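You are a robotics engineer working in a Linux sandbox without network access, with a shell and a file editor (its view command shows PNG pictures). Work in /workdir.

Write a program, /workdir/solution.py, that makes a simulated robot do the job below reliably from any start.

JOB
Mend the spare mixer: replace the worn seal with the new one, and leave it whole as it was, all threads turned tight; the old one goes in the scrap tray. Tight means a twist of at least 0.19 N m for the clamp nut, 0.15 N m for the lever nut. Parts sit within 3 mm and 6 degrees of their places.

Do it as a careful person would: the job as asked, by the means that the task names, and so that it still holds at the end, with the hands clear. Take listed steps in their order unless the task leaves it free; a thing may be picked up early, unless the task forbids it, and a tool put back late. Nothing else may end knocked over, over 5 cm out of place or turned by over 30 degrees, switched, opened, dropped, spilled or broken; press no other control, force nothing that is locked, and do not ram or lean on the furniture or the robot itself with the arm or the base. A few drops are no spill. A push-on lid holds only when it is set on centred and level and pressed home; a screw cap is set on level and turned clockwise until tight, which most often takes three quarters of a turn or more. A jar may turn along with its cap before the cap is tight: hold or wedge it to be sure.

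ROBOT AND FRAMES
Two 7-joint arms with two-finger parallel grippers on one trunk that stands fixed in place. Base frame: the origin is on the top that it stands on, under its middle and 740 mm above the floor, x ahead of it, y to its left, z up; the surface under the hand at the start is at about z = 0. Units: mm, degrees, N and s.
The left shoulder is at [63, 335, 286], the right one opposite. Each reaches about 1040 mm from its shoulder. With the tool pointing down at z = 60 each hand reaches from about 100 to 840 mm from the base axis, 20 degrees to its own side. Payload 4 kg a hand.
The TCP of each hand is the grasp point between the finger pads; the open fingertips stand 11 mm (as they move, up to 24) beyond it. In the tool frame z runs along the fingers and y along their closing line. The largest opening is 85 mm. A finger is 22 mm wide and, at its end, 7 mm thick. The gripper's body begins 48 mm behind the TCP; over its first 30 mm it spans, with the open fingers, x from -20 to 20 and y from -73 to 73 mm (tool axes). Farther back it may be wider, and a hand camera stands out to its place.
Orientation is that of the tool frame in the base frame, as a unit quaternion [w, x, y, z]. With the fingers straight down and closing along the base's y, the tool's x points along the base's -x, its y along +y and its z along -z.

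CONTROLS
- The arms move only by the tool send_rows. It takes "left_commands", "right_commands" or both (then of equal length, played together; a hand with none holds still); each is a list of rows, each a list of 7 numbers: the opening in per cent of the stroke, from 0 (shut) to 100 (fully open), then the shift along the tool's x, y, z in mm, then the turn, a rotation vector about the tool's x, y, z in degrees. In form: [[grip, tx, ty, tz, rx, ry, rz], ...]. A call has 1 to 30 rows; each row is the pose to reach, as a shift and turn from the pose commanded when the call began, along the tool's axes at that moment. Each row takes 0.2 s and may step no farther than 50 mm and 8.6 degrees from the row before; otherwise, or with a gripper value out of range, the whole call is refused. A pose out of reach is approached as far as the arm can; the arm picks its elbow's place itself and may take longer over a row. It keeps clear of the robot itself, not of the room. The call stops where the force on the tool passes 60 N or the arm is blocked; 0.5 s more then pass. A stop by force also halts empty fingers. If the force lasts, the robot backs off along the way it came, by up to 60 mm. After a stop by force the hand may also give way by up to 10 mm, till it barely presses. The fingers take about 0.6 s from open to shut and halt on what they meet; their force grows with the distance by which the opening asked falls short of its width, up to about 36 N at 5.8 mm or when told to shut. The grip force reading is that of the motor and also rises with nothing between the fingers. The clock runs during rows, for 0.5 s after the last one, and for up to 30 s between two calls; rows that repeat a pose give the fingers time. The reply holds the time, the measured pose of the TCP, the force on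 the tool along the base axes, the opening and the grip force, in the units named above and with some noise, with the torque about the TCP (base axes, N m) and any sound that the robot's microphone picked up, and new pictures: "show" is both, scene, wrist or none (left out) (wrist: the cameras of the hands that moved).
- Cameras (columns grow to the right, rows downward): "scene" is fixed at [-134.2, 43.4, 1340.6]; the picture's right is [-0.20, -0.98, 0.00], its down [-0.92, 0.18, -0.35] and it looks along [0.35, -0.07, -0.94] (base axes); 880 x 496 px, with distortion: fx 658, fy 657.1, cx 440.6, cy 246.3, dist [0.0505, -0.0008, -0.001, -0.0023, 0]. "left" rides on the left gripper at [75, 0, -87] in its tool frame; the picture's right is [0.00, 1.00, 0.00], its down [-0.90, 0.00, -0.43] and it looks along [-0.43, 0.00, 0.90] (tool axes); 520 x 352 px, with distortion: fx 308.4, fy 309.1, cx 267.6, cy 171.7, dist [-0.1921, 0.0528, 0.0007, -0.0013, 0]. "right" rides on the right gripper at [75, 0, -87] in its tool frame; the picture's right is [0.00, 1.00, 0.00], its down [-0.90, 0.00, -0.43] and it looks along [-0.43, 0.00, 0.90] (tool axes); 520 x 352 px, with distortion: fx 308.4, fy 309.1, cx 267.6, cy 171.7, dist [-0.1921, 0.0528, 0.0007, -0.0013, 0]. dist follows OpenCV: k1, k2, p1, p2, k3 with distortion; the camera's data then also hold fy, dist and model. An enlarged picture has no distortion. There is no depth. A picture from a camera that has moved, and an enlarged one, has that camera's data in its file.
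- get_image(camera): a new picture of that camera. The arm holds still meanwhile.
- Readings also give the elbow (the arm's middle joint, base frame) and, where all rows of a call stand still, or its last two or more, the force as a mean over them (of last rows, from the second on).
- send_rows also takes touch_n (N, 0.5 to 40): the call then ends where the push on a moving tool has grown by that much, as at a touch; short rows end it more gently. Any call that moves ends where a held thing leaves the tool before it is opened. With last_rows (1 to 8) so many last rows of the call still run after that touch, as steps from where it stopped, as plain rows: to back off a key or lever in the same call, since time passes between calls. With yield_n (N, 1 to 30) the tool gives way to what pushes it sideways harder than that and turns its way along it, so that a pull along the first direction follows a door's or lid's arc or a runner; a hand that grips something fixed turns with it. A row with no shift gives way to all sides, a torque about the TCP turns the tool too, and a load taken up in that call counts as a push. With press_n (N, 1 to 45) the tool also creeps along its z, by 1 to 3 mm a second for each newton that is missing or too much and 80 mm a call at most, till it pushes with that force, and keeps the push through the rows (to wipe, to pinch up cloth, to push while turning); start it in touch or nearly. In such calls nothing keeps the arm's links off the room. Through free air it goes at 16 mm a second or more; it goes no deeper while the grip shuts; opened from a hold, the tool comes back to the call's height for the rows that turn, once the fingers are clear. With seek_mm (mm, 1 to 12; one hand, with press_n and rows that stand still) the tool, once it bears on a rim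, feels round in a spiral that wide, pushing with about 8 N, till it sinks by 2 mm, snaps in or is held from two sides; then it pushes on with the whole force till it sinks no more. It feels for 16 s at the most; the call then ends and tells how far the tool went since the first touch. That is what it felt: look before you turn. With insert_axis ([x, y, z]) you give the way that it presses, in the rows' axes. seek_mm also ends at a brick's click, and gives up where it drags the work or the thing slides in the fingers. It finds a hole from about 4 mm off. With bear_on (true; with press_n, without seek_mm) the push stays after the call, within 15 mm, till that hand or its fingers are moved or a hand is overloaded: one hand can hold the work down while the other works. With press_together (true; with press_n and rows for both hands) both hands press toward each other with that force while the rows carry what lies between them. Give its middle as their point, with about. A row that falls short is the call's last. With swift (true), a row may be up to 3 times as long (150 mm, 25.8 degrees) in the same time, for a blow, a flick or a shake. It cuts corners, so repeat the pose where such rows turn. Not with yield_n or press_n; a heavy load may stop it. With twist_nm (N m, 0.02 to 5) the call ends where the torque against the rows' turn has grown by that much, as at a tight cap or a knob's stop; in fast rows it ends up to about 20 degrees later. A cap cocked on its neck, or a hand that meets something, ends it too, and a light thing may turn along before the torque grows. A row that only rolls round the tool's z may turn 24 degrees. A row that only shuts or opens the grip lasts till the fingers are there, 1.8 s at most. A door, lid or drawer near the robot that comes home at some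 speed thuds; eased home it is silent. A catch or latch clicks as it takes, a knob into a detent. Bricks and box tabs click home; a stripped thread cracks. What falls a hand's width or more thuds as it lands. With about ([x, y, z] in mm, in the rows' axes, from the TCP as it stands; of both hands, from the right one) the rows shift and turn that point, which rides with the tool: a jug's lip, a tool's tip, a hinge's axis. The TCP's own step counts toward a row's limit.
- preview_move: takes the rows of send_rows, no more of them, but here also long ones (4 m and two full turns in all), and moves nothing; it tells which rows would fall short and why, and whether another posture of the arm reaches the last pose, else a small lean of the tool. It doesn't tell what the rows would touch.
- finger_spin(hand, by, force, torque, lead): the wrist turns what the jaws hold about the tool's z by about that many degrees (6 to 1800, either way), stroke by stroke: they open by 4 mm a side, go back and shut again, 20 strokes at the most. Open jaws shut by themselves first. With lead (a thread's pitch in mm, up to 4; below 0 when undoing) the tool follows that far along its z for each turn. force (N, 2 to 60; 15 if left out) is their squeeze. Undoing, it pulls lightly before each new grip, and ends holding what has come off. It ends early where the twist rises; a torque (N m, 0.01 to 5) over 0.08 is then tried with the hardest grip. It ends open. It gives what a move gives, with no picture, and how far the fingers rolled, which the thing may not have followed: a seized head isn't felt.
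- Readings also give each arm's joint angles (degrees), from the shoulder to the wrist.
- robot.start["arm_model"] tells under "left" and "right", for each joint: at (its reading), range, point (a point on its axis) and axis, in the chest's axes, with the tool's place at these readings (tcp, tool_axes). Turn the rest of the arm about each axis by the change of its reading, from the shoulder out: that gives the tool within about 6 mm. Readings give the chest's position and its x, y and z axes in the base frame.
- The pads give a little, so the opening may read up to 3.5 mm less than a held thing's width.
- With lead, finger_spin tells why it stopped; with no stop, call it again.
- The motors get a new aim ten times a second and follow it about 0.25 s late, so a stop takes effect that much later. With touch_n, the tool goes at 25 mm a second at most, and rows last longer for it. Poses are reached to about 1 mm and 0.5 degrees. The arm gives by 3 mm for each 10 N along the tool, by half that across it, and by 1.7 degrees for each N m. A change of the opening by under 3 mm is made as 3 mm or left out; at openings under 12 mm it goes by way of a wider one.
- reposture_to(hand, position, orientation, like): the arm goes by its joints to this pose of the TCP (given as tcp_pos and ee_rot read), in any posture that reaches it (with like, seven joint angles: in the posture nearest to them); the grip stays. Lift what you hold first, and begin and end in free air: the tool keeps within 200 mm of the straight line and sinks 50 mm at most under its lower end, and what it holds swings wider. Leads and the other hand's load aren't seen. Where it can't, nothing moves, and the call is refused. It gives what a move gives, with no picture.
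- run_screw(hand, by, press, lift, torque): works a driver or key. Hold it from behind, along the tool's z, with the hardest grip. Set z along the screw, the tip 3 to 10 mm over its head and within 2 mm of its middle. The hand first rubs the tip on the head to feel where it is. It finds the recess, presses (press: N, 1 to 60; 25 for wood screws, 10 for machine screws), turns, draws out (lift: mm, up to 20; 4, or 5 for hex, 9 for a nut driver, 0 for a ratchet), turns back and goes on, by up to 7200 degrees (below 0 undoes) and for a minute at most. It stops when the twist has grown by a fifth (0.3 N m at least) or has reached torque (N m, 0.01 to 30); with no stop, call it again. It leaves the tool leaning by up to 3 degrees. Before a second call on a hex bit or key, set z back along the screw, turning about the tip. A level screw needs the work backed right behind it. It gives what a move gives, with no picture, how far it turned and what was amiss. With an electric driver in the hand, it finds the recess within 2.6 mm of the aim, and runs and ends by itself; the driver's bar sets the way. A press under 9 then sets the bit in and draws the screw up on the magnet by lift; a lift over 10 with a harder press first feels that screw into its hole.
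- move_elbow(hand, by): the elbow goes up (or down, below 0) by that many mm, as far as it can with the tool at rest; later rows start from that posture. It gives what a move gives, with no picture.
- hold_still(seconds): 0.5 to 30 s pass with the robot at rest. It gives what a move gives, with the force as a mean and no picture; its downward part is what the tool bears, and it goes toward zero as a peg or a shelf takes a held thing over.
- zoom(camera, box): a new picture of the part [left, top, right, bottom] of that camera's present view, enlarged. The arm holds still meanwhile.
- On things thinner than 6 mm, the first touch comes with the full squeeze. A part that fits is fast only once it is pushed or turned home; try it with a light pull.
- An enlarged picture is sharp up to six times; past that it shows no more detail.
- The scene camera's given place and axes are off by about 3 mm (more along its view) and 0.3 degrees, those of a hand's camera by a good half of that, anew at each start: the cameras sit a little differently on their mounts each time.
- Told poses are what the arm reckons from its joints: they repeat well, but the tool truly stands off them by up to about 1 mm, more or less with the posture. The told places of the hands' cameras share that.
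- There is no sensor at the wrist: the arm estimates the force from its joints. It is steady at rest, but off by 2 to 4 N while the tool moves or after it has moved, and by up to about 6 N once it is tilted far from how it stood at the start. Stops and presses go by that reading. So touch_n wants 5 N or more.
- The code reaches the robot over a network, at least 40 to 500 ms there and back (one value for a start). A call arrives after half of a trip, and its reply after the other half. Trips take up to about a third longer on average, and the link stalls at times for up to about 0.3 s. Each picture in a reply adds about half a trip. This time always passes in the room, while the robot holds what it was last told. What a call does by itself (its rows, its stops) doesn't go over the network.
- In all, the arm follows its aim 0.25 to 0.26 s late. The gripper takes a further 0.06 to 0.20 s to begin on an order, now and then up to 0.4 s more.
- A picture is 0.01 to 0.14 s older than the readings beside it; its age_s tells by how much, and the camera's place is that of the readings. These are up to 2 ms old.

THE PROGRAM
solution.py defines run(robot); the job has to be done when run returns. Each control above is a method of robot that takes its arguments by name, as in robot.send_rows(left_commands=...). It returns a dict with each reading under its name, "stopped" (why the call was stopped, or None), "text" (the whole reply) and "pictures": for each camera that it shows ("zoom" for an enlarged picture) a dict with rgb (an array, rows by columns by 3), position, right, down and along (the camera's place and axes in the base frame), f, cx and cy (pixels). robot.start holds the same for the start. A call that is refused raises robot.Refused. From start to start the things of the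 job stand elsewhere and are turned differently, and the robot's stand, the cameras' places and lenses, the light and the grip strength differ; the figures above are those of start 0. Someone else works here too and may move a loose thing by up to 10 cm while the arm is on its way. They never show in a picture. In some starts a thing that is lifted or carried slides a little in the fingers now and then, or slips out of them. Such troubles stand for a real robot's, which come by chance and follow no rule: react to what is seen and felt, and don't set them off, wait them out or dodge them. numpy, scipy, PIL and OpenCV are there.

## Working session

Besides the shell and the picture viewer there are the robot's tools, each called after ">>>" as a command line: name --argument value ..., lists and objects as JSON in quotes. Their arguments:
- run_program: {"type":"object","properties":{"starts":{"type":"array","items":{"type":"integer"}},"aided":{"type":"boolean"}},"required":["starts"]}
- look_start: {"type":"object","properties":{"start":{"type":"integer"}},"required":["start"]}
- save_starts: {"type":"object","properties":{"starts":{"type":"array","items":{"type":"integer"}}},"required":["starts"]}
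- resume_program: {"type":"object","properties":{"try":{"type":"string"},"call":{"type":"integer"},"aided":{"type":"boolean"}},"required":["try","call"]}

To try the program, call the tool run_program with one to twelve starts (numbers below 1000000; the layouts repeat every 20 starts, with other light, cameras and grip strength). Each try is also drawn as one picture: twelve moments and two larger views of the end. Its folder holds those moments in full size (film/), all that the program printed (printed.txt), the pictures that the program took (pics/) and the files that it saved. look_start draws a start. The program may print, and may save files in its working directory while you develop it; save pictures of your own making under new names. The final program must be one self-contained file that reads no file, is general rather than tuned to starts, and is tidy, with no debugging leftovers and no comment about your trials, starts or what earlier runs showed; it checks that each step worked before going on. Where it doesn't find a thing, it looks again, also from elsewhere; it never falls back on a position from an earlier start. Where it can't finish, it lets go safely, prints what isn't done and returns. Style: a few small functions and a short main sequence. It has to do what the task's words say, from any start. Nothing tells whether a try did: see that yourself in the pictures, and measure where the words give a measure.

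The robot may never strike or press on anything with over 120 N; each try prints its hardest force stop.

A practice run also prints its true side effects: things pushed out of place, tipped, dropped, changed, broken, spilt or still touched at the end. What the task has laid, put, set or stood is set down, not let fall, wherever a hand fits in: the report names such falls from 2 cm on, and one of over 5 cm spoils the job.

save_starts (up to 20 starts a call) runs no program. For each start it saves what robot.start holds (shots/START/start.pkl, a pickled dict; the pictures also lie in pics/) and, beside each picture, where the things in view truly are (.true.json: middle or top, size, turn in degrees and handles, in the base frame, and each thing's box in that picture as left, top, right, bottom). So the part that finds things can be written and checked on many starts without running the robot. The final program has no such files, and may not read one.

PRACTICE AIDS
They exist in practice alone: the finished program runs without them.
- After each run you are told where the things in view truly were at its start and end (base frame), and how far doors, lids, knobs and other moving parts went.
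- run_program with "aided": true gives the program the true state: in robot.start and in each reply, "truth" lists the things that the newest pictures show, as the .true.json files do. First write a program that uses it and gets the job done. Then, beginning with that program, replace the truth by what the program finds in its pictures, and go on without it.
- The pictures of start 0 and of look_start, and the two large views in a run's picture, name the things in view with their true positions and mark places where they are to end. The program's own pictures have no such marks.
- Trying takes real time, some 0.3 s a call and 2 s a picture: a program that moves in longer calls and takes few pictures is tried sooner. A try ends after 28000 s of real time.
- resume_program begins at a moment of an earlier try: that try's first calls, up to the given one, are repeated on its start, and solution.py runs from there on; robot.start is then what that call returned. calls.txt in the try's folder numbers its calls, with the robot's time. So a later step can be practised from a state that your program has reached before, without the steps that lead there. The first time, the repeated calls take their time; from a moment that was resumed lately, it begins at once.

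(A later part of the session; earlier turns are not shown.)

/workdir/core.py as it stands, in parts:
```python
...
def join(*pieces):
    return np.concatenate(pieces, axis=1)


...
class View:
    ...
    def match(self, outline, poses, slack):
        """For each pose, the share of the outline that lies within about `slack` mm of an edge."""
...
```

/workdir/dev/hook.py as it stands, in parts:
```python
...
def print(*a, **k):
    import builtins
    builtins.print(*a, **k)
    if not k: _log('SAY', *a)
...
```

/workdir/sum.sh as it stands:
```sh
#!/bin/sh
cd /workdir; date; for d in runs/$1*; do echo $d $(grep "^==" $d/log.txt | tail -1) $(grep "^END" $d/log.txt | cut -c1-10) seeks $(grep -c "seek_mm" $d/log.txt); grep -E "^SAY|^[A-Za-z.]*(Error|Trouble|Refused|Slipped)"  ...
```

>>> run_program --starts '[100,101,102,103,106,108,110,114]' --aided true

```text
start 100: the program ran to its end; ended at 741 s after 339 calls; force stops 0; side effects: none; picture: runs/022_start100/film.png
truly, at the start (base frame, mm): new seal middle [215.0, 46.0, 22.0], turned -119.0 degrees; mixer lever middle [246.0, -120.0, 162.0], turned -90.0 degrees; chrome cover middle [279.0, -120.0, 111.0], turned -90.0 degrees; lever nut middle [279.0, -120.0, 174.0], turned -90.0 degrees; scrap tray top [349.0, 111.0, 4.0], turned -105.0 degrees; spare mixer leaflet middle [538.0, -109.0, 133.0], turned -91.0 degrees; scrap tray middle [349.0, 111.0, 13.0], turned -105.0 degrees; glass lid middle [309.0, -290.0, 7.0], turned -90.0 degrees; yellow plum jar middle [289.0, -380.0, 35.0], turned -90.0 degrees; glass lid middle [219.0, -295.0, 7.0], turned -90.0 degrees; cherry jar middle [199.0, -385.0, 35.0], turned -90.0 degrees
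truly, at the end (base frame, mm): mixer lever middle [246.0, -119.0, 162.0], turned -92.0 degrees; chrome cover middle [279.0, -120.0, 111.0], turned -80.0 degrees; lever nut middle [279.0, -120.0, 174.0], turned 120.0 degrees; worn seal middle [354.0, 109.0, 8.0], turned -40.0 degrees; scrap tray top [349.0, 111.0, 4.0], turned -105.0 degrees; spare mixer leaflet middle [538.0, -109.0, 133.0], turned -91.0 degrees; glass lid middle [309.0, -290.0, 7.0], turned -90.0 degrees; seal stand middle [215.0, 45.0, 9.0], turned 61.0 degrees; glass lid middle [219.0, -295.0, 7.0], turned -90.0 degrees; preserving rack middle [289.0, -640.0, 15.0], turned -90.0 degrees; yellow plum jar middle [284.0, -470.0, 35.0], turned -90.0 degrees; preserving leaflet middle [546.0, -640.0, 133.0], turned -90.0 degrees; yellow plum jar middle [289.0, -380.0, 35.0], turned -90.0 degrees; cherry jar middle [194.0, -475.0, 35.0], turned -90.0 degrees; scrap tray middle [349.0, 111.0, 13.0], turned -105.0 degrees; cherry jar middle [199.0, -385.0, 35.0], turned -90.0 degrees

start 101: the program ran to its end; ended at 239 s after 96 calls; force stops 0; side effects: none; picture: runs/022_start101/film.png
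truly, at the start (base frame, mm): new seal middle [146.0, 138.0, 22.0], turned -58.0 degrees; mixer lever middle [246.0, -20.0, 162.0], turned -90.0 degrees; chrome cover middle [279.0, -20.0, 111.0], turned -90.0 degrees; lever nut middle [279.0, -20.0, 174.0], turned -90.0 degrees; scrap tray top [363.0, 148.0, 4.0], turned -79.0 degrees; scrap tray middle [363.0, 148.0, 13.0], turned -79.0 degrees; spare mixer leaflet middle [550.0, -24.0, 133.0], turned -90.0 degrees; seal stand middle [146.0, 138.0, 9.0], turned 122.0 degrees
truly, at the end (base frame, mm): new seal middle [146.0, 138.0, 22.0], turned -58.0 degrees; mixer cartridge middle [279.0, -20.0, 135.0], turned -87.0 degrees; mixer lever middle [387.0, 370.0, 15.0], turned -92.0 degrees; clamp nut middle [279.0, -20.0, 110.0], turned -90.0 degrees; chrome cover middle [352.0, 450.0, 35.0], turned -32.0 degrees; lever nut middle [371.0, 299.0, 8.0], turned 89.0 degrees; scrap tray top [363.0, 148.0, 4.0], turned -79.0 degrees; scrap tray middle [363.0, 148.0, 13.0], turned -79.0 degrees; seal stand middle [146.0, 138.0, 9.0], turned 122.0 degrees; spare mixer leaflet middle [550.0, -24.0, 133.0], turned -90.0 degrees; glass lid middle [309.0, -190.0, 7.0], turned -90.0 degrees; glass lid middle [219.0, -195.0, 7.0], turned -90.0 degrees; yellow plum jar middle [289.0, -280.0, 35.0], turned -90.0 degrees; preserving rack middle [289.0, -540.0, 15.0], turned -90.0 degrees; cherry jar middle [199.0, -285.0, 35.0], turned -90.0 degrees; preserving leaflet middle [546.0, -540.0, 133.0], turned -90.0 degrees
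clamp nut: the left arm did not get there: it fell short
clamp nut: the left arm did not get there: it fell short
clamp nut: the left arm did not get there: it fell short
clamp nut: the left arm did not get there: it fell short
clamp nut: the left arm did not get there: it fell short
FAILED <run_path>.Trouble: the clamp nut could not be handled

start 102: the program ran to its end; ended at 471 s after 215 calls; force stops 0; side effects: mixer ring is still touched; picture: runs/022_start102/film.png
truly, at the start (base frame, mm): new seal middle [217.0, 153.0, 22.0], turned -83.0 degrees; mixer lever middle [296.0, -20.0, 162.0], turned -90.0 degrees; chrome cover middle [329.0, -20.0, 111.0], turned -90.0 degrees; lever nut middle [329.0, -20.0, 174.0], turned -90.0 degrees; scrap tray top [393.0, 211.0, 4.0], turned -68.0 degrees; scrap tray middle [393.0, 211.0, 13.0], turned -68.0 degrees; seal stand middle [217.0, 153.0, 9.0], turned 97.0 degrees; spare mixer leaflet middle [585.0, 7.0, 133.0], turned -89.0 degrees; glass lid middle [359.0, -190.0, 7.0], turned -90.0 degrees; yellow plum jar middle [339.0, -280.0, 35.0], turned -90.0 degrees; glass lid middle [269.0, -195.0, 7.0], turned -90.0 degrees; cherry jar middle [249.0, -285.0, 35.0], turned -90.0 degrees
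truly, at the end (base frame, mm): new seal middle [329.0, -20.0, 90.0], turned -90.0 degrees; mixer cartridge middle [402.0, 540.0, 42.0], turned -38.0 degrees; thrust ring middle [241.0, 80.0, 177.0], turned -30.0 degrees; mixer lever middle [428.0, 342.0, 15.0], turned -92.0 degrees; clamp nut middle [451.0, 422.0, 32.0], turned 29.0 degrees; chrome cover middle [360.0, 421.0, 35.0], turned -37.0 degrees; lever nut middle [311.0, 140.0, 8.0], turned 89.0 degrees; seal stand middle [216.0, 154.0, 9.0], turned 97.0 degrees; scrap tray middle [393.0, 211.0, 13.0], turned -68.0 degrees; glass lid middle [269.0, -195.0, 7.0], turned -90.0 degrees; glass lid middle [359.0, -190.0, 7.0], turned -90.0 degrees; spare mixer leaflet middle [585.0, 7.0, 133.0], turned -89.0 degrees; preserving rack middle [339.0, -540.0, 15.0], turned -90.0 degrees; cherry jar middle [249.0, -285.0, 35.0], turned -90.0 degrees; yellow plum jar middle [339.0, -280.0, 35.0], turned -90.0 degrees; preserving leaflet middle [596.0, -540.0, 133.0], turned -90.0 degrees
cartridge: the cartridge is not seen in the fingers
cartridge: the cartridge is not seen in the fingers
cartridge: the cartridge is not seen in the fingers
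cartridge: the cartridge is not seen in the fingers
cartridge: the cartridge is not seen in the fingers
FAILED <run_path>.Trouble: the cartridge could not be handled

start 103: the program ran to its end; ended at 342 s after 142 calls; force stops 0; side effects: mixer ring is still touched; picture: runs/022_start103/film.png
truly, at the start (base frame, mm): new seal middle [156.0, 6.0, 22.0], turned -71.0 degrees; mixer lever middle [246.0, -120.0, 162.0], turned -90.0 degrees; chrome cover middle [279.0, -120.0, 111.0], turned -90.0 degrees; lever nut middle [279.0, -120.0, 174.0], turned -90.0 degrees; scrap tray top [345.0, 117.0, 4.0], turned -87.0 degrees; scrap tray middle [345.0, 117.0, 13.0], turned -87.0 degrees; yellow plum jar middle [289.0, -380.0, 35.0], turned -90.0 degrees; glass lid middle [309.0, -290.0, 7.0], turned -90.0 degrees; spare mixer leaflet middle [540.0, -127.0, 133.0], turned -88.0 degrees; glass lid middle [379.0, -380.0, 7.0], turned -90.0 degrees; cherry jar middle [199.0, -385.0, 35.0], turned -90.0 degrees; yellow plum jar middle [284.0, -470.0, 35.0], turned -90.0 degrees; glass lid middle [219.0, -295.0, 7.0], turned -90.0 degrees; glass lid middle [374.0, -475.0, 7.0], turned -90.0 degrees; seal stand middle [156.0, 6.0, 9.0], turned 109.0 degrees; cherry jar middle [194.0, -475.0, 35.0], turned -90.0 degrees
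truly, at the end (base frame, mm): new seal middle [156.0, 6.0, 22.0], turned -71.0 degrees; mixer cartridge middle [274.0, 106.0, 18.0], turned 11.0 degrees; thrust ring middle [290.0, 10.0, 191.0], turned -27.0 degrees; mixer lever middle [396.0, 241.0, 15.0], turned -92.0 degrees; clamp nut middle [459.0, 349.0, 32.0], turned 90.0 degrees; chrome cover middle [381.0, 319.0, 35.0], turned -25.0 degrees; lever nut middle [238.0, 53.0, 8.0], turned 106.0 degrees; worn seal middle [280.0, -119.0, 90.0], turned -90.0 degrees; scrap tray top [345.0, 117.0, 4.0], turned -87.0 degrees; scrap tray middle [345.0, 117.0, 13.0], turned -87.0 degrees; seal stand middle [156.0, 6.0, 9.0], turned 109.0 degrees; spare mixer leaflet middle [540.0, -127.0, 133.0], turned -88.0 degrees; glass lid middle [309.0, -290.0, 7.0], turned -90.0 degrees; glass lid middle [219.0, -295.0, 7.0], turned -90.0 degrees; preserving rack middle [289.0, -640.0, 15.0], turned -90.0 degrees; yellow plum jar middle [284.0, -470.0, 35.0], turned -90.0 degrees
cartridge: the cartridge is not seen in the fingers
cartridge: the cartridge is not seen in the fingers
cartridge: the cartridge is not seen in the fingers
cartridge: the cartridge is not seen in the fingers
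cartridge: the cartridge is not seen in the fingers
FAILED <run_path>.Trouble: the cartridge could not be handled

start 106: the program ran to its end; ended at 877 s after 369 calls; force stops 0; side effects: none; picture: runs/022_start106/film.png
truly, at the start (base frame, mm): new seal middle [302.0, 83.0, 22.0], turned -97.0 degrees; mixer lever middle [296.0, -70.0, 162.0], turned -90.0 degrees; chrome cover middle [329.0, -70.0, 111.0], turned -90.0 degrees; lever nut middle [329.0, -70.0, 174.0], turned -90.0 degrees; scrap tray top [413.0, 168.0, 4.0], turned -94.0 degrees; spare mixer leaflet middle [597.0, -98.0, 133.0], turned -90.0 degrees; scrap tray middle [413.0, 168.0, 13.0], turned -94.0 degrees; glass lid middle [359.0, -240.0, 7.0], turned -90.0 degrees; seal stand middle [302.0, 83.0, 9.0], turned 83.0 degrees; yellow plum jar middle [339.0, -330.0, 35.0], turned -90.0 degrees; glass lid middle [429.0, -330.0, 7.0], turned -90.0 degrees; glass lid middle [269.0, -245.0, 7.0], turned -90.0 degrees; cherry jar middle [249.0, -335.0, 35.0], turned -90.0 degrees; yellow plum jar middle [334.0, -420.0, 35.0], turned -90.0 degrees; glass lid middle [424.0, -425.0, 7.0], turned -90.0 degrees
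truly, at the end (base frame, mm): mixer lever middle [297.0, -69.0, 162.0], turned -90.0 degrees; chrome cover middle [329.0, -70.0, 111.0], turned -92.0 degrees; lever nut middle [329.0, -69.0, 174.0], turned 155.0 degrees; worn seal middle [414.0, 167.0, 8.0], turned -36.0 degrees; scrap tray top [413.0, 168.0, 4.0], turned -94.0 degrees; seal stand middle [302.0, 82.0, 9.0], turned 83.0 degrees; spare mixer leaflet middle [597.0, -98.0, 133.0], turned -90.0 degrees; glass lid middle [359.0, -240.0, 7.0], turned -90.0 degrees; glass lid middle [269.0, -245.0, 7.0], turned -90.0 degrees; preserving rack middle [339.0, -590.0, 15.0], turned -90.0 degrees; yellow plum jar middle [339.0, -330.0, 35.0], turned -90.0 degrees; cherry jar middle [249.0, -335.0, 35.0], turned -90.0 degrees; cherry jar middle [244.0, -425.0, 35.0], turned -90.0 degrees; yellow plum jar middle [334.0, -420.0, 35.0], turned -90.0 degrees; scrap tray middle [413.0, 168.0, 13.0], turned -94.0 degrees; preserving leaflet middle [596.0, -590.0, 133.0], turned -90.0 degrees
cover: the cover does not go on
cover: something is in the way of the cover

start 108: the program ran to its end; ended at 324 s after 127 calls; force stops 0; side effects: mixer cartridge is still touched; mixer ring is still touched; picture: runs/022_start108/film.png
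truly, at the start (base frame, mm): new seal middle [166.0, 47.0, 22.0], turned -108.0 degrees; mixer lever middle [196.0, -120.0, 162.0], turned -90.0 degrees; chrome cover middle [229.0, -120.0, 111.0], turned -90.0 degrees; lever nut middle [229.0, -120.0, 174.0], turned -90.0 degrees; scrap tray top [297.0, 126.0, 4.0], turned -97.0 degrees; preserving leaflet middle [496.0, -640.0, 133.0], turned -90.0 degrees; glass lid middle [329.0, -380.0, 7.0], turned -90.0 degrees; glass lid middle [324.0, -475.0, 7.0], turned -90.0 degrees; spare mixer leaflet middle [493.0, -100.0, 133.0], turned -88.0 degrees; yellow plum jar middle [234.0, -470.0, 35.0], turned -90.0 degrees; glass lid middle [259.0, -290.0, 7.0], turned -90.0 degrees; cherry jar middle [149.0, -385.0, 35.0], turned -90.0 degrees
truly, at the end (base frame, mm): new seal middle [166.0, 47.0, 22.0], turned -108.0 degrees; mixer cartridge middle [229.0, -120.0, 203.0], turned -89.0 degrees; thrust ring middle [229.0, -120.0, 202.0], turned -88.0 degrees; mixer lever middle [347.0, 343.0, 15.0], turned -91.0 degrees; chrome cover middle [251.0, 20.0, 35.0], turned -20.0 degrees; lever nut middle [392.0, 242.0, 8.0], turned 91.0 degrees; worn seal middle [228.0, -120.0, 90.0], turned -90.0 degrees; scrap tray top [297.0, 126.0, 4.0], turned -97.0 degrees; glass lid middle [259.0, -290.0, 7.0], turned -90.0 degrees; seal stand middle [166.0, 47.0, 9.0], turned 72.0 degrees; glass lid middle [169.0, -295.0, 7.0], turned -90.0 degrees; spare mixer leaflet middle [493.0, -100.0, 133.0], turned -88.0 degrees; yellow plum jar middle [239.0, -380.0, 35.0], turned -90.0 degrees; scrap tray middle [297.0, 126.0, 13.0], turned -97.0 degrees; cherry jar middle [149.0, -385.0, 35.0], turned -90.0 degrees; glass lid middle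 [329.0, -380.0, 7.0], turned -90.0 degrees
cartridge: there is no room for the cartridge
cartridge: there is no room for the cartridge
cartridge: there is no room for the cartridge
cartridge: there is no room for the cartridge
cartridge: there is no room for the cartridge
FAILED <run_path>.Trouble: the cartridge could not be handled

start 110: the program ran to its end; ended at 788 s after 344 calls; force stops 0; side effects: none; picture: runs/022_start110/film.png
truly, at the start (base frame, mm): new seal middle [253.0, -171.0, 22.0], turned -67.0 degrees; mixer lever middle [346.0, -220.0, 162.0], turned -90.0 degrees; chrome cover middle [379.0, -220.0, 111.0], turned -90.0 degrees; lever nut middle [379.0, -220.0, 174.0], turned -90.0 degrees; scrap tray top [449.0, -43.0, 4.0], turned -102.0 degrees; yellow plum jar middle [389.0, -480.0, 35.0], turned -90.0 degrees; yellow plum jar middle [384.0, -570.0, 35.0], turned -90.0 degrees; cherry jar middle [299.0, -485.0, 35.0], turned -90.0 degrees; cherry jar middle [294.0, -575.0, 35.0], turned -90.0 degrees; glass lid middle [479.0, -480.0, 7.0], turned -90.0 degrees; glass lid middle [409.0, -390.0, 7.0], turned -90.0 degrees; glass lid middle [474.0, -575.0, 7.0], turned -90.0 degrees; glass lid middle [319.0, -395.0, 7.0], turned -90.0 degrees
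truly, at the end (base frame, mm): mixer lever middle [346.0, -219.0, 162.0], turned -92.0 degrees; chrome cover middle [379.0, -220.0, 111.0], turned -30.0 degrees; lever nut middle [379.0, -220.0, 174.0], turned 169.0 degrees; worn seal middle [450.0, -44.0, 8.0], turned -42.0 degrees; scrap tray top [449.0, -43.0, 4.0], turned -102.0 degrees; seal stand middle [252.0, -171.0, 9.0], turned 113.0 degrees; cherry jar middle [294.0, -575.0, 35.0], turned -90.0 degrees; spare mixer leaflet middle [641.0, -236.0, 133.0], turned -93.0 degrees; glass lid middle [409.0, -390.0, 7.0], turned -90.0 degrees; yellow plum jar middle [384.0, -570.0, 35.0], turned -90.0 degrees; glass lid middle [319.0, -395.0, 7.0], turned -90.0 degrees; scrap tray middle [449.0, -43.0, 13.0], turned -102.0 degrees; cherry jar middle [299.0, -485.0, 35.0], turned -90.0 degrees; yellow plum jar middle [389.0, -480.0, 35.0], turned -90.0 degrees; preserving rack middle [389.0, -740.0, 15.0], turned -90.0 degrees; glass lid middle [474.0, -575.0, 7.0], turned -90.0 degrees

start 114: the program ran to its end; ended at 1137 s after 468 calls; force stops 0; side effects: none; picture: runs/022_start114/film.png
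truly, at the start (base frame, mm): new seal middle [303.0, 46.0, 22.0], turned -127.0 degrees; mixer lever middle [346.0, -70.0, 162.0], turned -90.0 degrees; chrome cover middle [379.0, -70.0, 111.0], turned -90.0 degrees; lever nut middle [379.0, -70.0, 174.0], turned -90.0 degrees; scrap tray top [461.0, 96.0, 4.0], turned -97.0 degrees; seal stand middle [303.0, 46.0, 9.0], turned 53.0 degrees; scrap tray middle [461.0, 96.0, 13.0], turned -97.0 degrees; glass lid middle [319.0, -245.0, 7.0], turned -90.0 degrees; cherry jar middle [299.0, -335.0, 35.0], turned -90.0 degrees; yellow plum jar middle [389.0, -330.0, 35.0], turned -90.0 degrees; glass lid middle [409.0, -240.0, 7.0], turned -90.0 degrees
truly, at the end (base frame, mm): mixer lever middle [346.0, -68.0, 162.0], turned -93.0 degrees; chrome cover middle [379.0, -70.0, 111.0], turned -68.0 degrees; lever nut middle [379.0, -70.0, 174.0], turned -175.0 degrees; worn seal middle [462.0, 95.0, 8.0], turned -44.0 degrees; scrap tray top [462.0, 96.0, 4.0], turned -97.0 degrees; seal stand middle [302.0, 45.0, 9.0], turned 53.0 degrees; glass lid middle [409.0, -240.0, 7.0], turned -90.0 degrees; spare mixer leaflet middle [646.0, -127.0, 133.0], turned -91.0 degrees; glass lid middle [319.0, -245.0, 7.0], turned -90.0 degrees; scrap tray middle [462.0, 96.0, 13.0], turned -97.0 degrees; preserving rack middle [389.0, -590.0, 15.0], turned -90.0 degrees; yellow plum jar middle [389.0, -330.0, 35.0], turned -90.0 degrees; cherry jar middle [294.0, -425.0, 35.0], turned -90.0 degrees; cherry jar middle [299.0, -335.0, 35.0], turned -90.0 degrees; yellow plum jar middle [384.0, -420.0, 35.0], turned -90.0 degrees; glass lid middle [479.0, -330.0, 7.0], turned -90.0 degrees
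clamp nut: the fingers did not get the clamp nut
clamp nut: the fingers did not get the clamp nut
cover: the cover does not snap home
cover: something is in the way of the cover
```

```bash
cd /workdir && ./sum.sh 022 | grep -v SAY; echo; grep -n -m1 -B12 -A6 "^SAY" runs/022_start101/log.txt | cut -c1-220; echo; grep -n -m1 -B16 -A3 "^SAY" runs/022_start102/log.txt | cut -c1-220; echo;  grep -n -m1 -B12 -A3 "^SAY" runs/022_start103/log.txt | cut -c1-220
```

```text
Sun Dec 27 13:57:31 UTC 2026
runs/022_start100 == screw_on lever nut t=614.1 call=295 END 740.6 seeks 1
runs/022_start101 == back_off clamp nut t=235.8 call=93 END 238.0 seeks 0
runs/022_start102 == back_off cartridge t=467.0 call=212 END 470.1 seeks 1
runs/022_start103 == back_off cartridge t=338.4 call=139 END 341.9 seeks 0
runs/022_start106 == screw_on lever nut t=744.7 call=326 END 876.6 seeks 2
runs/022_start108 == back_off cartridge t=320.9 call=124 END 323.1 seeks 0
runs/022_start110 == screw_on lever nut t=659.3 call=301 END 787.6 seeks 1
runs/022_start114 == screw_on lever nut t=1005.1 call=424 END 1136.6 seeks 0

104-   >> 1.56 times; it has an f, cx and cy of its own
105-  FIND 79 measure_hold cover [0.81, 0.8, 0.79] [  -1.3    0.8  -60.  -122.     0.2    0.1] err=[-1.6  1.  -0. ] 0.0 tilt=0.0 0.3s
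106-  FIND 79 measure_hold cover [0.79] [  -1.2    0.8  -60.1 -122.     0.2    0. ] err=[-1.5  1.  -0.1] 0.0 tilt=0.0 0.1s
107-[80] t=209.5 set_down l  p=[351.5, 448.4, 151.5] F=[-0.8, 0.3, -0.5] Mz=0.05 w=54.8 gf=37.5 j=[105, -24, 116, 124, 29, 47, -7] 
108-[81] t=214.3 set_down l {'touch_n': 7} p=[351.3, 449.2, 60.1] F=[-1.0, -0.8, 1.5] Mz=0.05 w=54.8 gf=37.0 j=[120, -35, 134, 131, 49, 32, -25] STOP stopped in row 20 (left hand): the force on the tool changed by as muc
109-[82] t=215.6 set_down l {'touch_n': 7} p=[351.4, 449.5, 60.1] F=[-0.5, 0.5, 1.0] Mz=0.03 w=54.8 gf=37.4 j=[120, -35, 134, 131, 49, 32, -25] STOP stopped in row 2 (left hand): the force on the tool changed by as much 
110-[83] t=216.5 release l  p=[351.4, 449.4, 60.0] F=[-0.6, 0.3, 0.5] Mz=0.03 w=68.8 gf=0.1 j=[120, -35, 134, 131, 49, 32, -25] 
111-[84] t=217.8 set_down l  p=[351.3, 449.0, 100.1] F=[0.2, -0.2, -1.2] Mz=-0.27 w=68.8 gf=0.0 j=[113, -31, 125, 129, 41, 39, -18] 
112-== move clamp nut park t=217.8 call=84
113-== take_off clamp nut t=217.8 call=84
114-[85] t=222.5 travel l  p=[287.3, 40.5, 211.6] F=[-1.2, 1.0, -0.7] Mz=-0.02 w=84.7 gf=0.1 j=[175, -39, 94, 110, 41, 71, -44] 
115-   >> left hand out of reach, approached as far as the arm can: row 17 (row 17: joint 1 at its end (1 is at the shoulder); short by 27.0 mm and 3.0 degrees)
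116:SAY clamp nut: the left arm did not get there: it fell short
117-== back_off clamp nut t=222.5 call=85
118-[86] t=224.5 back_off l  p=[287.4, 41.2, 236.3] F=[-1.3, -1.4, -0.5] Mz=-0.17 w=85.1 gf=0.1 j=[173, -37, 91, 107, 39, 74, -42] 
119-== take_off clamp nut t=224.5 call=86
120-[87] t=225.5 travel l  p=[286.4, 31.8, 236.6] F=[-1.1, 1.1, -1.8] Mz=-0.17 w=85.1 gf=0.1 j=[175, -34, 96, 106, 36, 72, -38] 
121-SAY clamp nut: the left arm did not get there: it fell short
122-== back_off clamp nut t=225.5 call=87

254-[183] t=414.4 use r reposture_to p=[299.6, -620.0, 380.3] F=[1.1, 0.2, -0.3] Mz=0.06 w=84.7 gf=0.0 j=[-47, 8, 3, 83, 0, 87, 1] 
255-[184] t=418.5 use l reposture_to p=[327.4, -19.8, 329.3] F=[0.1, 0.4, -1.1] Mz=-0.13 w=85.1 gf=0.1 j=[51, 18, -1, 80, 0, 81, 0] 
256-[185] t=425.2 travel l  p=[426.7, 556.5, 135.0] F=[-0.5, -1.1, -1.2] Mz=-0.08 w=85.1 gf=0.0 j=[-4, 32, 40, 105, -25, 52, 25] 
257-  FIND 186 spot cartridge [0.64, 0.64, 0.64] [ 401.9  540.     0.  -125.5    0.     0. ] err=[-0.1 -1.  -0.5] -0.5 tilt=0.0 1.1s
258-   >> 1.77 times; it has an f, cx and cy of its own
259-  FIND 187 spot cartridge [0.65, 0.65, 0.65] [ 401.6  540.     0.  -127.9    0.     0. ] err=[-0.4 -1.  -0.5] -2.9 tilt=0.0 0.3s
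260-[188] t=428.7 travel l  p=[401.8, 539.2, 134.9] F=[0.5, 0.3, -0.3] Mz=-0.13 w=85.1 gf=0.2 j=[-6, 27, 35, 110, -21, 48, 45] 
261-[189] t=430.3 pick l  p=[402.7, 539.5, 122.8] F=[-0.1, -0.2, 0.6] Mz=-0.1 w=85.1 gf=0.1 j=[-6, 29, 34, 111, -22, 46, 46] 
262-  FIND 190 pick cartridge [0.62, 0.62, 0.62] [ 401.3  540.1    0.  -120.     0.     0. ] err=[-0.7 -0.9 -0.5] 5.0 tilt=0.0 0.3s
263-[191] t=432.1 reach_down l  p=[401.5, 540.2, 122.8] F=[0.4, 0.4, 0.9] Mz=-0.14 w=49.3 gf=0.0 j=[-7, 29, 34, 111, -22, 46, 46] 
264-[192] t=433.0 reach_down l  p=[401.1, 540.3, 113.0] F=[-0.1, 1.2, 0.3] Mz=-0.07 w=49.3 gf=0.1 j=[-7, 30, 33, 112, -23, 44, 47] 
265-[193] t=436.6 reach_down l {'touch_n': 7} p=[401.1, 539.9, 40.7] F=[0.2, 0.7, 0.9] Mz=0.02 w=49.3 gf=0.2 j=[-13, 38, 26, 115, -30, 33, 53] 
266-[194] t=438.2 close_on l  p=[401.2, 539.8, 40.9] F=[0.0, 0.9, 1.1] Mz=0.01 w=35.6 gf=33.8 j=[-13, 38, 26, 115, -30, 33, 53] 
267-== put_on cartridge t=438.2 call=194
268-[195] t=444.2 travel l  p=[296.3, 9.0, 157.7] F=[-0.4, 0.7, -1.0] Mz=-0.17 w=34.8 gf=34.2 j=[60, 22, 9, 109, -5, 48, -2] 
269-  FIND 196 measure_hold cartridge [0.24, 0.23, 0.19] [  -1.7   -0.1  -52.6 -139.1    0.1   15. ] err=[-107.  -530.2  104.6] 33.1 tilt=0.0 0.4s
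270:SAY cartridge: the cartridge is not seen in the fingers
271-== back_off cartridge t=444.2 call=196
272-[197] t=447.2 back_off l  p=[296.3, 8.6, 203.0] F=[-1.3, 0.4, -2.1] Mz=-0.26 w=34.8 gf=33.7 j=[61, 18, 10, 104, -3, 57, -3] 
273-== park cartridge t=447.2 call=197

151-   >> 1.54 times; it has an f, cx and cy of its own
152-  FIND 116 inspect cartridge [0.61, 0.59, 0.59] [ 280.7 -118.2   94.  -185.9    0.     0. ] err=[0.7 0.8 0.5] -5.9 tilt=0.0 0.4s
153-[117] t=303.2 reach_down l  p=[280.5, -119.8, 215.3] F=[1.4, -0.2, -0.9] Mz=0.08 w=49.1 gf=0.1 j=[60, 30, -5, 83, 3, 66, -2] 
154-[118] t=304.0 reach_down l  p=[280.5, -119.4, 205.7] F=[0.4, -1.4, -1.2] Mz=0.0 w=49.1 gf=0.2 j=[60, 30, -5, 84, 3, 65, -2] 
155-[119] t=307.7 reach_down l {'touch_n': 7} p=[280.7, -119.5, 133.1] F=[1.9, -1.6, 0.9] Mz=0.09 w=49.1 gf=0.0 j=[60, 36, -5, 90, 3, 54, -2] 
156-[120] t=309.3 close_on l  p=[280.1, -119.7, 133.6] F=[0.3, -2.1, 1.4] Mz=0.04 w=34.8 gf=42.5 j=[60, 35, -5, 90, 3, 54, -2] 
157-== park cartridge t=309.3 call=120
158-[121] t=313.4 travel l  p=[290.6, 9.9, 157.6] F=[0.2, -0.9, -0.8] Mz=0.12 w=35.1 gf=42.0 j=[88, 27, 48, 110, -24, 53, -28] 
159-   >> heard: thud
160-[122] t=314.4 set_down l  p=[290.3, 10.7, 132.9] F=[-0.2, -1.1, 1.1] Mz=-0.01 w=35.1 gf=41.7 j=[86, 29, 45, 112, -27, 49, -25] 
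161-   >> 1.10 times; it has an f, cx and cy of its own
162-  FIND 123 measure_hold cartridge [0.28, 0.28, 0.28] [  -2.2    0.4  -51.1 -131.5    0.3    1.9] err=[ 14.  -94.9 105.3] 37.3 tilt=90.0 0.5s
163:SAY cartridge: the cartridge is not seen in the fingers
164-== back_off cartridge t=314.4 call=123
165-[124] t=317.8 back_off l  p=[290.5, 10.8, 202.2] F=[1.3, 0.7, -2.9] Mz=0.0 w=35.1 gf=41.5 j=[91, 23, 50, 106, -20, 60, -31] 
166-== park cartridge t=317.8 call=124
```

```bash
cd /workdir && grep -n -m2 -B14 -A1 "^SAY" runs/022_start106/log.txt | cut -c1-250; echo; grep -n -m1 -B22 -A1 "^SAY" runs/022_start114/log.txt | cut -c1-200
```

```text
330-[246] t=572.1 travel l  p=[299.1, -25.5, 249.5] F=[0.0, 0.8, -1.9] Mz=-0.13 w=55.2 gf=29.5 j=[57, 19, 1, 93, 0, 66, 1] 
331-  FIND 247 measure_hold cover [0.81, 0.81, 0.8] [  -1.1    0.4  -60.3 -120.1    0.1   -0.1] err=[-1.3  1.7 -0.8] 0.0 tilt=0.0 0.2s
332-  FIND 247 measure_hold cover [0.72] [  -0.9    0.6  -59.7 -120.1    0.2    0. ] err=[-1.   1.6 -0.2] 0.0 tilt=0.0 0.1s
333-   >> 2.17 times; it has an f, cx and cy of its own
334-  FIND 248 put_on clamp nut [0.67, 0.61, 0.6] [328.4 -68.   78.5 153.4   0.    0. ] err=[-0.6  2.   0.5] -0.6 tilt=0.0 0.3s
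335-[249] t=575.6 put_on l  p=[328.6, -68.1, 243.7] F=[-0.3, 2.1, 0.2] Mz=-0.12 w=54.9 gf=29.0 j=[57, 26, 1, 84, 0, 69, 1] 
336-[250] t=581.0 put_on l {'touch_n': 8} p=[328.3, -68.9, 142.4] F=[-1.0, 0.3, 0.8] Mz=-0.11 w=54.3 gf=29.0 j=[57, 32, 2, 94, -1, 53, 2] STOP stopped in row 23 (left hand): the force on the tool changed by as much as was asked; the 
337-[251] t=582.3 put_on l {'touch_n': 8} p=[328.3, -69.0, 142.4] F=[-1.5, 0.2, 0.9] Mz=-0.1 w=54.3 gf=28.9 j=[57, 32, 2, 94, -1, 53, 2] STOP stopped in row 3 (left hand): the force on the tool changed by as much as was asked; the c
338-[252] t=589.3 put_on l {'press_n': 10, 'seek_mm': 5} p=[327.7, -68.1, 142.3] F=[-0.6, 0.2, 0.5] Mz=-0.02 w=54.3 gf=28.9 j=[57, 32, 2, 95, -1, 51, 2] STOP stopped in row 8 (left hand): it sank and bears again, or is held from two sides; the comm
339-   >> left joints allow a turn about the tool's z of: [230.0, -230.0]
340-   >> the left tool went since the first touch: [-0.5, 1.1, 0.1]
341-[253] t=606.6 put_on l {'press_n': 10, 'seek_mm': 7} p=[328.6, -67.3, 142.2] F=[-8.5, -12.4, 6.5] Mz=-0.03 w=54.3 gf=29.1 j=[55, 31, 0, 96, 0, 50, 5] 
342-   >> left joints allow a turn about the tool's z of: [220.0, -230.0]
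343-   >> the left tool went since the first touch: [0.7, 0.9, -0.1]
344:SAY cover: the cover does not go on
345-== back_off cover t=606.6 call=253
346-[254] t=610.2 back_off l  p=[334.8, -61.8, 289.6] F=[-0.7, 0.7, -0.8] Mz=0.02 w=54.3 gf=28.6 j=[54, 24, 0, 77, 0, 78, 4] 
347-== park cover t=610.2 call=254
348-[255] t=613.2 travel l  p=[292.7, 103.5, 249.1] F=[-0.6, 0.5, -1.0] Mz=-0.04 w=54.3 gf=28.7 j=[52, 6, 9, 111, 0, 62, -42] 
349-[256] t=614.6 set_down l  p=[291.7, 101.3, 151.6] F=[0.2, 0.2, -0.7] Mz=-0.02 w=54.3 gf=28.9 j=[53, 15, 11, 122, -4, 42, -39] 
350-  FIND 257 measure_hold cover [0.79, 0.79, 0.5] [   1.3    0.7  -65.4 -120.1   -0.4   -1.8] err=[-0.6  1.  -0.8] 0.0 tilt=2.0 0.3s
351-[258] t=616.4 set_down l  p=[291.3, 99.7, 156.6] F=[0.4, 0.2, -2.1] Mz=0.05 w=54.3 gf=29.1 j=[52, 15, 10, 120, -5, 46, -37] 
352-[259] t=620.5 set_down l {'touch_n': 7} p=[290.3, 99.8, 83.1] F=[-2.0, 1.1, 2.1] Mz=-0.03 w=54.3 gf=28.9 j=[50, 25, 8, 125, -9, 31, -34] STOP stopped in row 17 (left hand): the force on the tool changed by as much as was asked; the 
353-[260] t=621.9 set_down l {'touch_n': 7} p=[290.6, 99.5, 83.1] F=[-1.0, 1.3, 1.5] Mz=-0.11 w=54.3 gf=28.9 j=[50, 25, 8, 125, -8, 31, -34] STOP stopped in row 2 (left hand): the force on the tool changed by as much as was asked; the c
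354:SAY cover: something is in the way of the cover
355-== back_off cover t=621.9 call=260

285-[209] t=486.1 screw_on l  p=[379.4, -70.4, 140.0] F=[-2.4, -2.5, -0.9] Mz=-0.11 w=57.7 gf=0.0 j=[88, 54, 73, 89, -53, 76, -47] 
286-[210] t=487.7 close_on l  p=[378.6, -69.8, 140.3] F=[-5.2, -0.4, -0.4] Mz=0.05 w=43.1 gf=32.8 j=[88, 54, 73, 89, -53, 77, -47] 
287-[211] t=491.0 screw_on l {'twist_nm': 0.5} p=[379.4, -68.8, 139.4] F=[-0.9, 1.9, 1.2] Mz=0.1 w=43.1 gf=32.6 j=[28, 42, -39, 86, 29, 61, 66] 
288-[212] t=492.3 release l  p=[379.5, -70.6, 139.0] F=[-0.9, -1.2, -1.4] Mz=0.02 w=57.7 gf=0.1 j=[29, 42, -39, 86, 29, 61, 66] 
289-[213] t=495.5 screw_on l  p=[378.3, -70.3, 139.5] F=[1.6, -1.1, -2.5] Mz=0.05 w=57.7 gf=0.1 j=[85, 49, 63, 89, -46, 70, -52] 
290-[214] t=497.1 close_on l  p=[378.3, -69.9, 139.8] F=[-1.4, 1.1, -1.3] Mz=0.05 w=43.1 gf=33.1 j=[85, 49, 63, 88, -45, 71, -53] 
291-[215] t=500.6 screw_on l {'twist_nm': 0.5} p=[379.5, -69.0, 138.7] F=[-2.9, 5.0, 0.1] Mz=0.14 w=43.1 gf=32.6 j=[39, 38, -20, 86, 15, 57, 78] 
292-[216] t=502.2 release l  p=[379.6, -69.0, 138.7] F=[-1.6, -0.5, -0.2] Mz=0.12 w=57.7 gf=0.2 j=[39, 38, -20, 87, 15, 57, 78] 
293-[217] t=505.4 screw_on l  p=[378.4, -71.2, 138.8] F=[-0.1, -1.1, -1.8] Mz=0.08 w=57.7 gf=0.1 j=[88, 53, 71, 89, -52, 75, -48] 
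294-[218] t=507.0 close_on l  p=[377.7, -70.5, 138.8] F=[-1.8, 3.3, -1.1] Mz=0.04 w=43.1 gf=32.9 j=[88, 53, 71, 88, -52, 76, -48] 
295-[219] t=510.5 screw_on l {'twist_nm': 0.5} p=[380.1, -68.4, 137.7] F=[0.0, 5.9, -0.4] Mz=-0.01 w=43.1 gf=32.3 j=[40, 38, -18, 87, 14, 57, 79] 
296-[220] t=512.1 release l  p=[380.1, -68.4, 137.7] F=[-1.0, 0.3, -1.1] Mz=-0.03 w=57.7 gf=0.1 j=[40, 38, -18, 87, 14, 56, 79] 
297-[221] t=515.3 screw_on l  p=[377.6, -73.3, 138.8] F=[-0.3, -1.7, -0.5] Mz=-0.02 w=57.7 gf=0.0 j=[88, 53, 70, 88, -51, 75, -49] 
298-[222] t=516.9 close_on l  p=[376.9, -71.2, 138.4] F=[-1.3, -0.3, -1.4] Mz=-0.01 w=43.1 gf=32.6 j=[87, 53, 70, 88, -50, 75, -49] 
299-[223] t=520.4 screw_on l {'twist_nm': 0.5} p=[380.9, -67.9, 137.4] F=[0.9, 9.3, 3.3] Mz=0.0 w=43.1 gf=32.9 j=[42, 37, -14, 87, 11, 56, 80] 
300-[224] t=522.0 release l  p=[380.8, -67.8, 137.4] F=[-0.6, 0.2, -1.0] Mz=-0.03 w=57.7 gf=0.1 j=[42, 37, -14, 87, 11, 56, 80] 
301-[225] t=525.4 screw_on l  p=[376.7, -74.3, 137.2] F=[0.5, -1.8, -2.1] Mz=-0.02 w=57.7 gf=0.2 j=[87, 53, 69, 88, -51, 75, -49] 
302-[226] t=527.0 close_on l  p=[375.8, -72.2, 136.7] F=[-3.5, 2.4, 1.9] Mz=-0.14 w=43.1 gf=33.4 j=[87, 53, 69, 88, -50, 75, -49] 
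303-[227] t=532.4 screw_on l {'twist_nm': 0.5} p=[381.9, -67.0, 135.5] F=[3.5, 7.6, 3.4] Mz=0.24 w=43.1 gf=32.4 j=[27, 44, -42, 86, 33, 62, 63] 
304-[228] t=534.0 release l  p=[381.8, -67.0, 135.5] F=[-0.5, -2.4, 0.8] Mz=0.08 w=57.7 gf=0.1 j=[27, 44, -42, 86, 33, 62, 63] 
305-[229] t=537.2 screw_on l  p=[376.2, -75.5, 135.8] F=[-1.6, -1.6, -2.1] Mz=0.01 w=57.7 gf=0.0 j=[86, 51, 65, 88, -48, 72, -51] 
306-[230] t=538.9 close_on l  p=[374.7, -73.0, 136.0] F=[-5.1, 2.4, -1.0] Mz=0.12 w=49.6 gf=32.4 j=[86, 51, 65, 88, -48, 72, -51] 
307:SAY clamp nut: the fingers did not get the clamp nut
308-== back_off clamp nut t=538.9 call=230
```

```bash
cd /workdir && cat > dev/strokes.py <<'E'
import re,sys
for run,sec in [a.split(':') for a in sys.argv[1:]]:
    L=open(f'/workdir/runs/{run}/log.txt').read().split('\n');on=False;out=[]
    for l in L:
        if l.startswith('=='):
            if on and out: break
            on=l.startswith('== '+sec)
        m=re.match(r'\[(\d+)\] t=\S+ (\S+) .*p=\[(.*?)\] F=\[(.*?)\].* w=(\S+)',l)
        if on and m:
            p=[float(v) for v in m[3].split(',')];out.append(f"{m[2][:2]}{'c' if 'gf=3' in l or 'gf=2' in l or 'gf=4' in l else 'o'} {p[0]:.1f},{p[1]:.1f}")
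    print(run,sec,' | '.join(out[:34]))
E
python3 dev/strokes.py "020_start44:screw_on clamp" "020_start45:screw_on clamp" "020_start45:take_off clamp" "022_start100:screw_on clamp" "022_start114:take_off clamp" "022_start114:screw_on lever"; diff <(sed -n '/def run(self/,/return False/p' dev/core_020.py) <(sed -n '/def run(self/,/return False/p' core.py)
```

```text
020_start44 screw_on clamp scc 279.9,-119.0 | reo 279.8,-117.1 | sco 279.5,-118.2 | clc 279.7,-119.3 | scc 278.2,-120.2 | reo 279.6,-118.4 | sco 278.8,-118.4 | clc 279.6,-119.3 | scc 278.4,-120.1 | reo 279.8,-118.1 | sco 279.2,-118.7 | clc 279.4,-119.5 | scc 278.5,-119.9 | reo 279.4,-118.4 | sco 278.9,-118.7 | clc 279.7,-119.5 | scc 278.2,-120.2 | reo 279.5,-118.5 | sco 279.0,-118.2 | clc 279.6,-119.5 | scc 278.1,-119.9 | reo 279.3,-118.5 | sco 279.7,-117.7 | clc 280.5,-119.1 | scc 281.4,-118.8 | go 281.2,-118.9 | reo 281.2,-118.9 | puo 281.4,-118.3 | ino 278.8,-118.2
020_start45 screw_on clamp scc 377.8,-120.1 | reo 378.9,-122.4 | sco 379.3,-120.9 | clc 378.3,-119.9 | scc 377.3,-120.7 | reo 378.8,-121.0 | sco 379.0,-121.5 | clc 378.4,-119.7 | scc 377.3,-120.5 | reo 379.2,-120.5 | sco 378.9,-122.0 | clc 378.2,-120.1 | scc 377.4,-120.3 | reo 379.2,-121.7 | sco 379.3,-121.3 | clc 378.1,-119.9 | scc 377.7,-120.2 | reo 378.8,-120.8 | sco 378.8,-121.8 | clc 378.2,-120.1 | scc 377.7,-120.5 | reo 379.1,-121.6 | sco 378.8,-121.3 | clc 378.8,-119.5 | scc 377.4,-120.6 | go 377.6,-120.3 | reo 377.7,-120.3 | puo 377.6,-120.9 | ino 378.8,-120.3
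020_start45 take_off clamp tro 380.1,-120.7 | ino 379.2,-121.0 | tao 378.9,-120.9 | tao 378.9,-120.7 | unc 378.1,-119.9 | uno 379.1,-121.5 | unc 378.2,-119.6 | uno 379.7,-121.7 | unc 377.9,-120.5 | uno 379.8,-121.3 | unc 377.8,-120.1 | uno 380.1,-121.8 | unc 378.1,-119.9 | uno 379.8,-121.4 | unc 378.1,-119.8 | uno 379.5,-121.7 | unc 378.3,-120.7 | unc 379.0,-121.6 | clc 378.6,-121.5 | tac 379.9,-122.1
022_start100 screw_on clamp scc 279.7,-120.5 | reo 278.0,-123.0 | sco 278.8,-121.7 | clc 278.8,-120.8 | scc 279.0,-120.6 | reo 279.2,-120.9 | sco 279.3,-121.7 | clc 279.4,-120.5 | scc 278.3,-121.0 | reo 278.2,-121.0 | sco 279.5,-121.7 | clc 279.5,-120.5 | scc 277.9,-121.1 | reo 277.9,-121.1 | sco 281.0,-122.0 | clc 279.7,-120.6 | scc 278.0,-121.1 | reo 278.0,-121.1 | sco 280.5,-122.4 | clc 279.9,-120.1 | scc 277.5,-121.2 | reo 277.5,-121.2 | sco 281.2,-121.8 | clc 280.9,-119.9 | scc 281.4,-119.4 | sco 281.1,-119.4 | puo 280.7,-119.5 | ino 280.3,-121.3
022_start114 take_off clamp tro 378.1,-71.1 | ino 378.8,-70.7 | reo 379.3,-70.1 | reo 378.8,-70.6 | reo 378.7,-70.9 | unc 379.8,-68.0 | uno 378.4,-71.0 | unc 380.0,-67.4 | uno 378.4,-70.8 | unc 380.0,-67.5 | uno 378.8,-71.4 | unc 379.9,-67.3 | uno 379.3,-70.6 | unc 380.0,-67.6 | uno 379.7,-70.5 | unc 379.8,-68.5 | uno 378.2,-70.8 | unc 379.9,-68.1 | unc 378.9,-70.4 | clc 378.7,-70.3
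022_start114 screw_on lever scc 376.3,-72.9 | scc 375.5,-71.9 | reo 375.1,-73.9 | sco 377.9,-71.2 | sco 378.1,-70.9 | clc 378.5,-70.6 | scc 378.6,-70.3 | reo 378.7,-71.0 | sco 379.0,-70.3 | clc 378.8,-70.7 | scc 378.7,-70.6 | reo 378.7,-70.6 | sco 378.9,-71.0 | clc 379.0,-70.9 | scc 378.9,-70.3 | reo 378.9,-70.8 | sco 378.4,-71.4 | clc 378.7,-71.0 | scc 379.1,-70.5 | reo 378.8,-71.8 | sco 378.5,-70.6 | clc 378.7,-70.4 | scc 379.1,-69.9 | reo 379.2,-69.9 | sco 378.7,-71.1 | clc 378.7,-70.7 | scc 378.7,-70.3 | reo 378.6,-70.4 | sco 378.7,-71.2 | clc 379.1,-71.1 | scc 378.9,-70.8 | reo 378.9,-70.8 | sco 378.8,-71.4 | clc 378.9,-71.2
15,16c15
<             self.reply = self.robot.send_rows(**{f"{self.side}_commands": rows}, show="none", **limits)
<             stopped = self.reply["stopped"]
---
>             stopped = self.send(rows, **limits)
19,20d17
<                 if stopped and "held thing" in stopped:
<                     raise Slipped(stopped)
25c22
<             if not limits:  # readings are a little off, but sums of steps drift
---
>             if not limits and (self.width or self.holding):  # in free air, mend the drift of the summed steps
```

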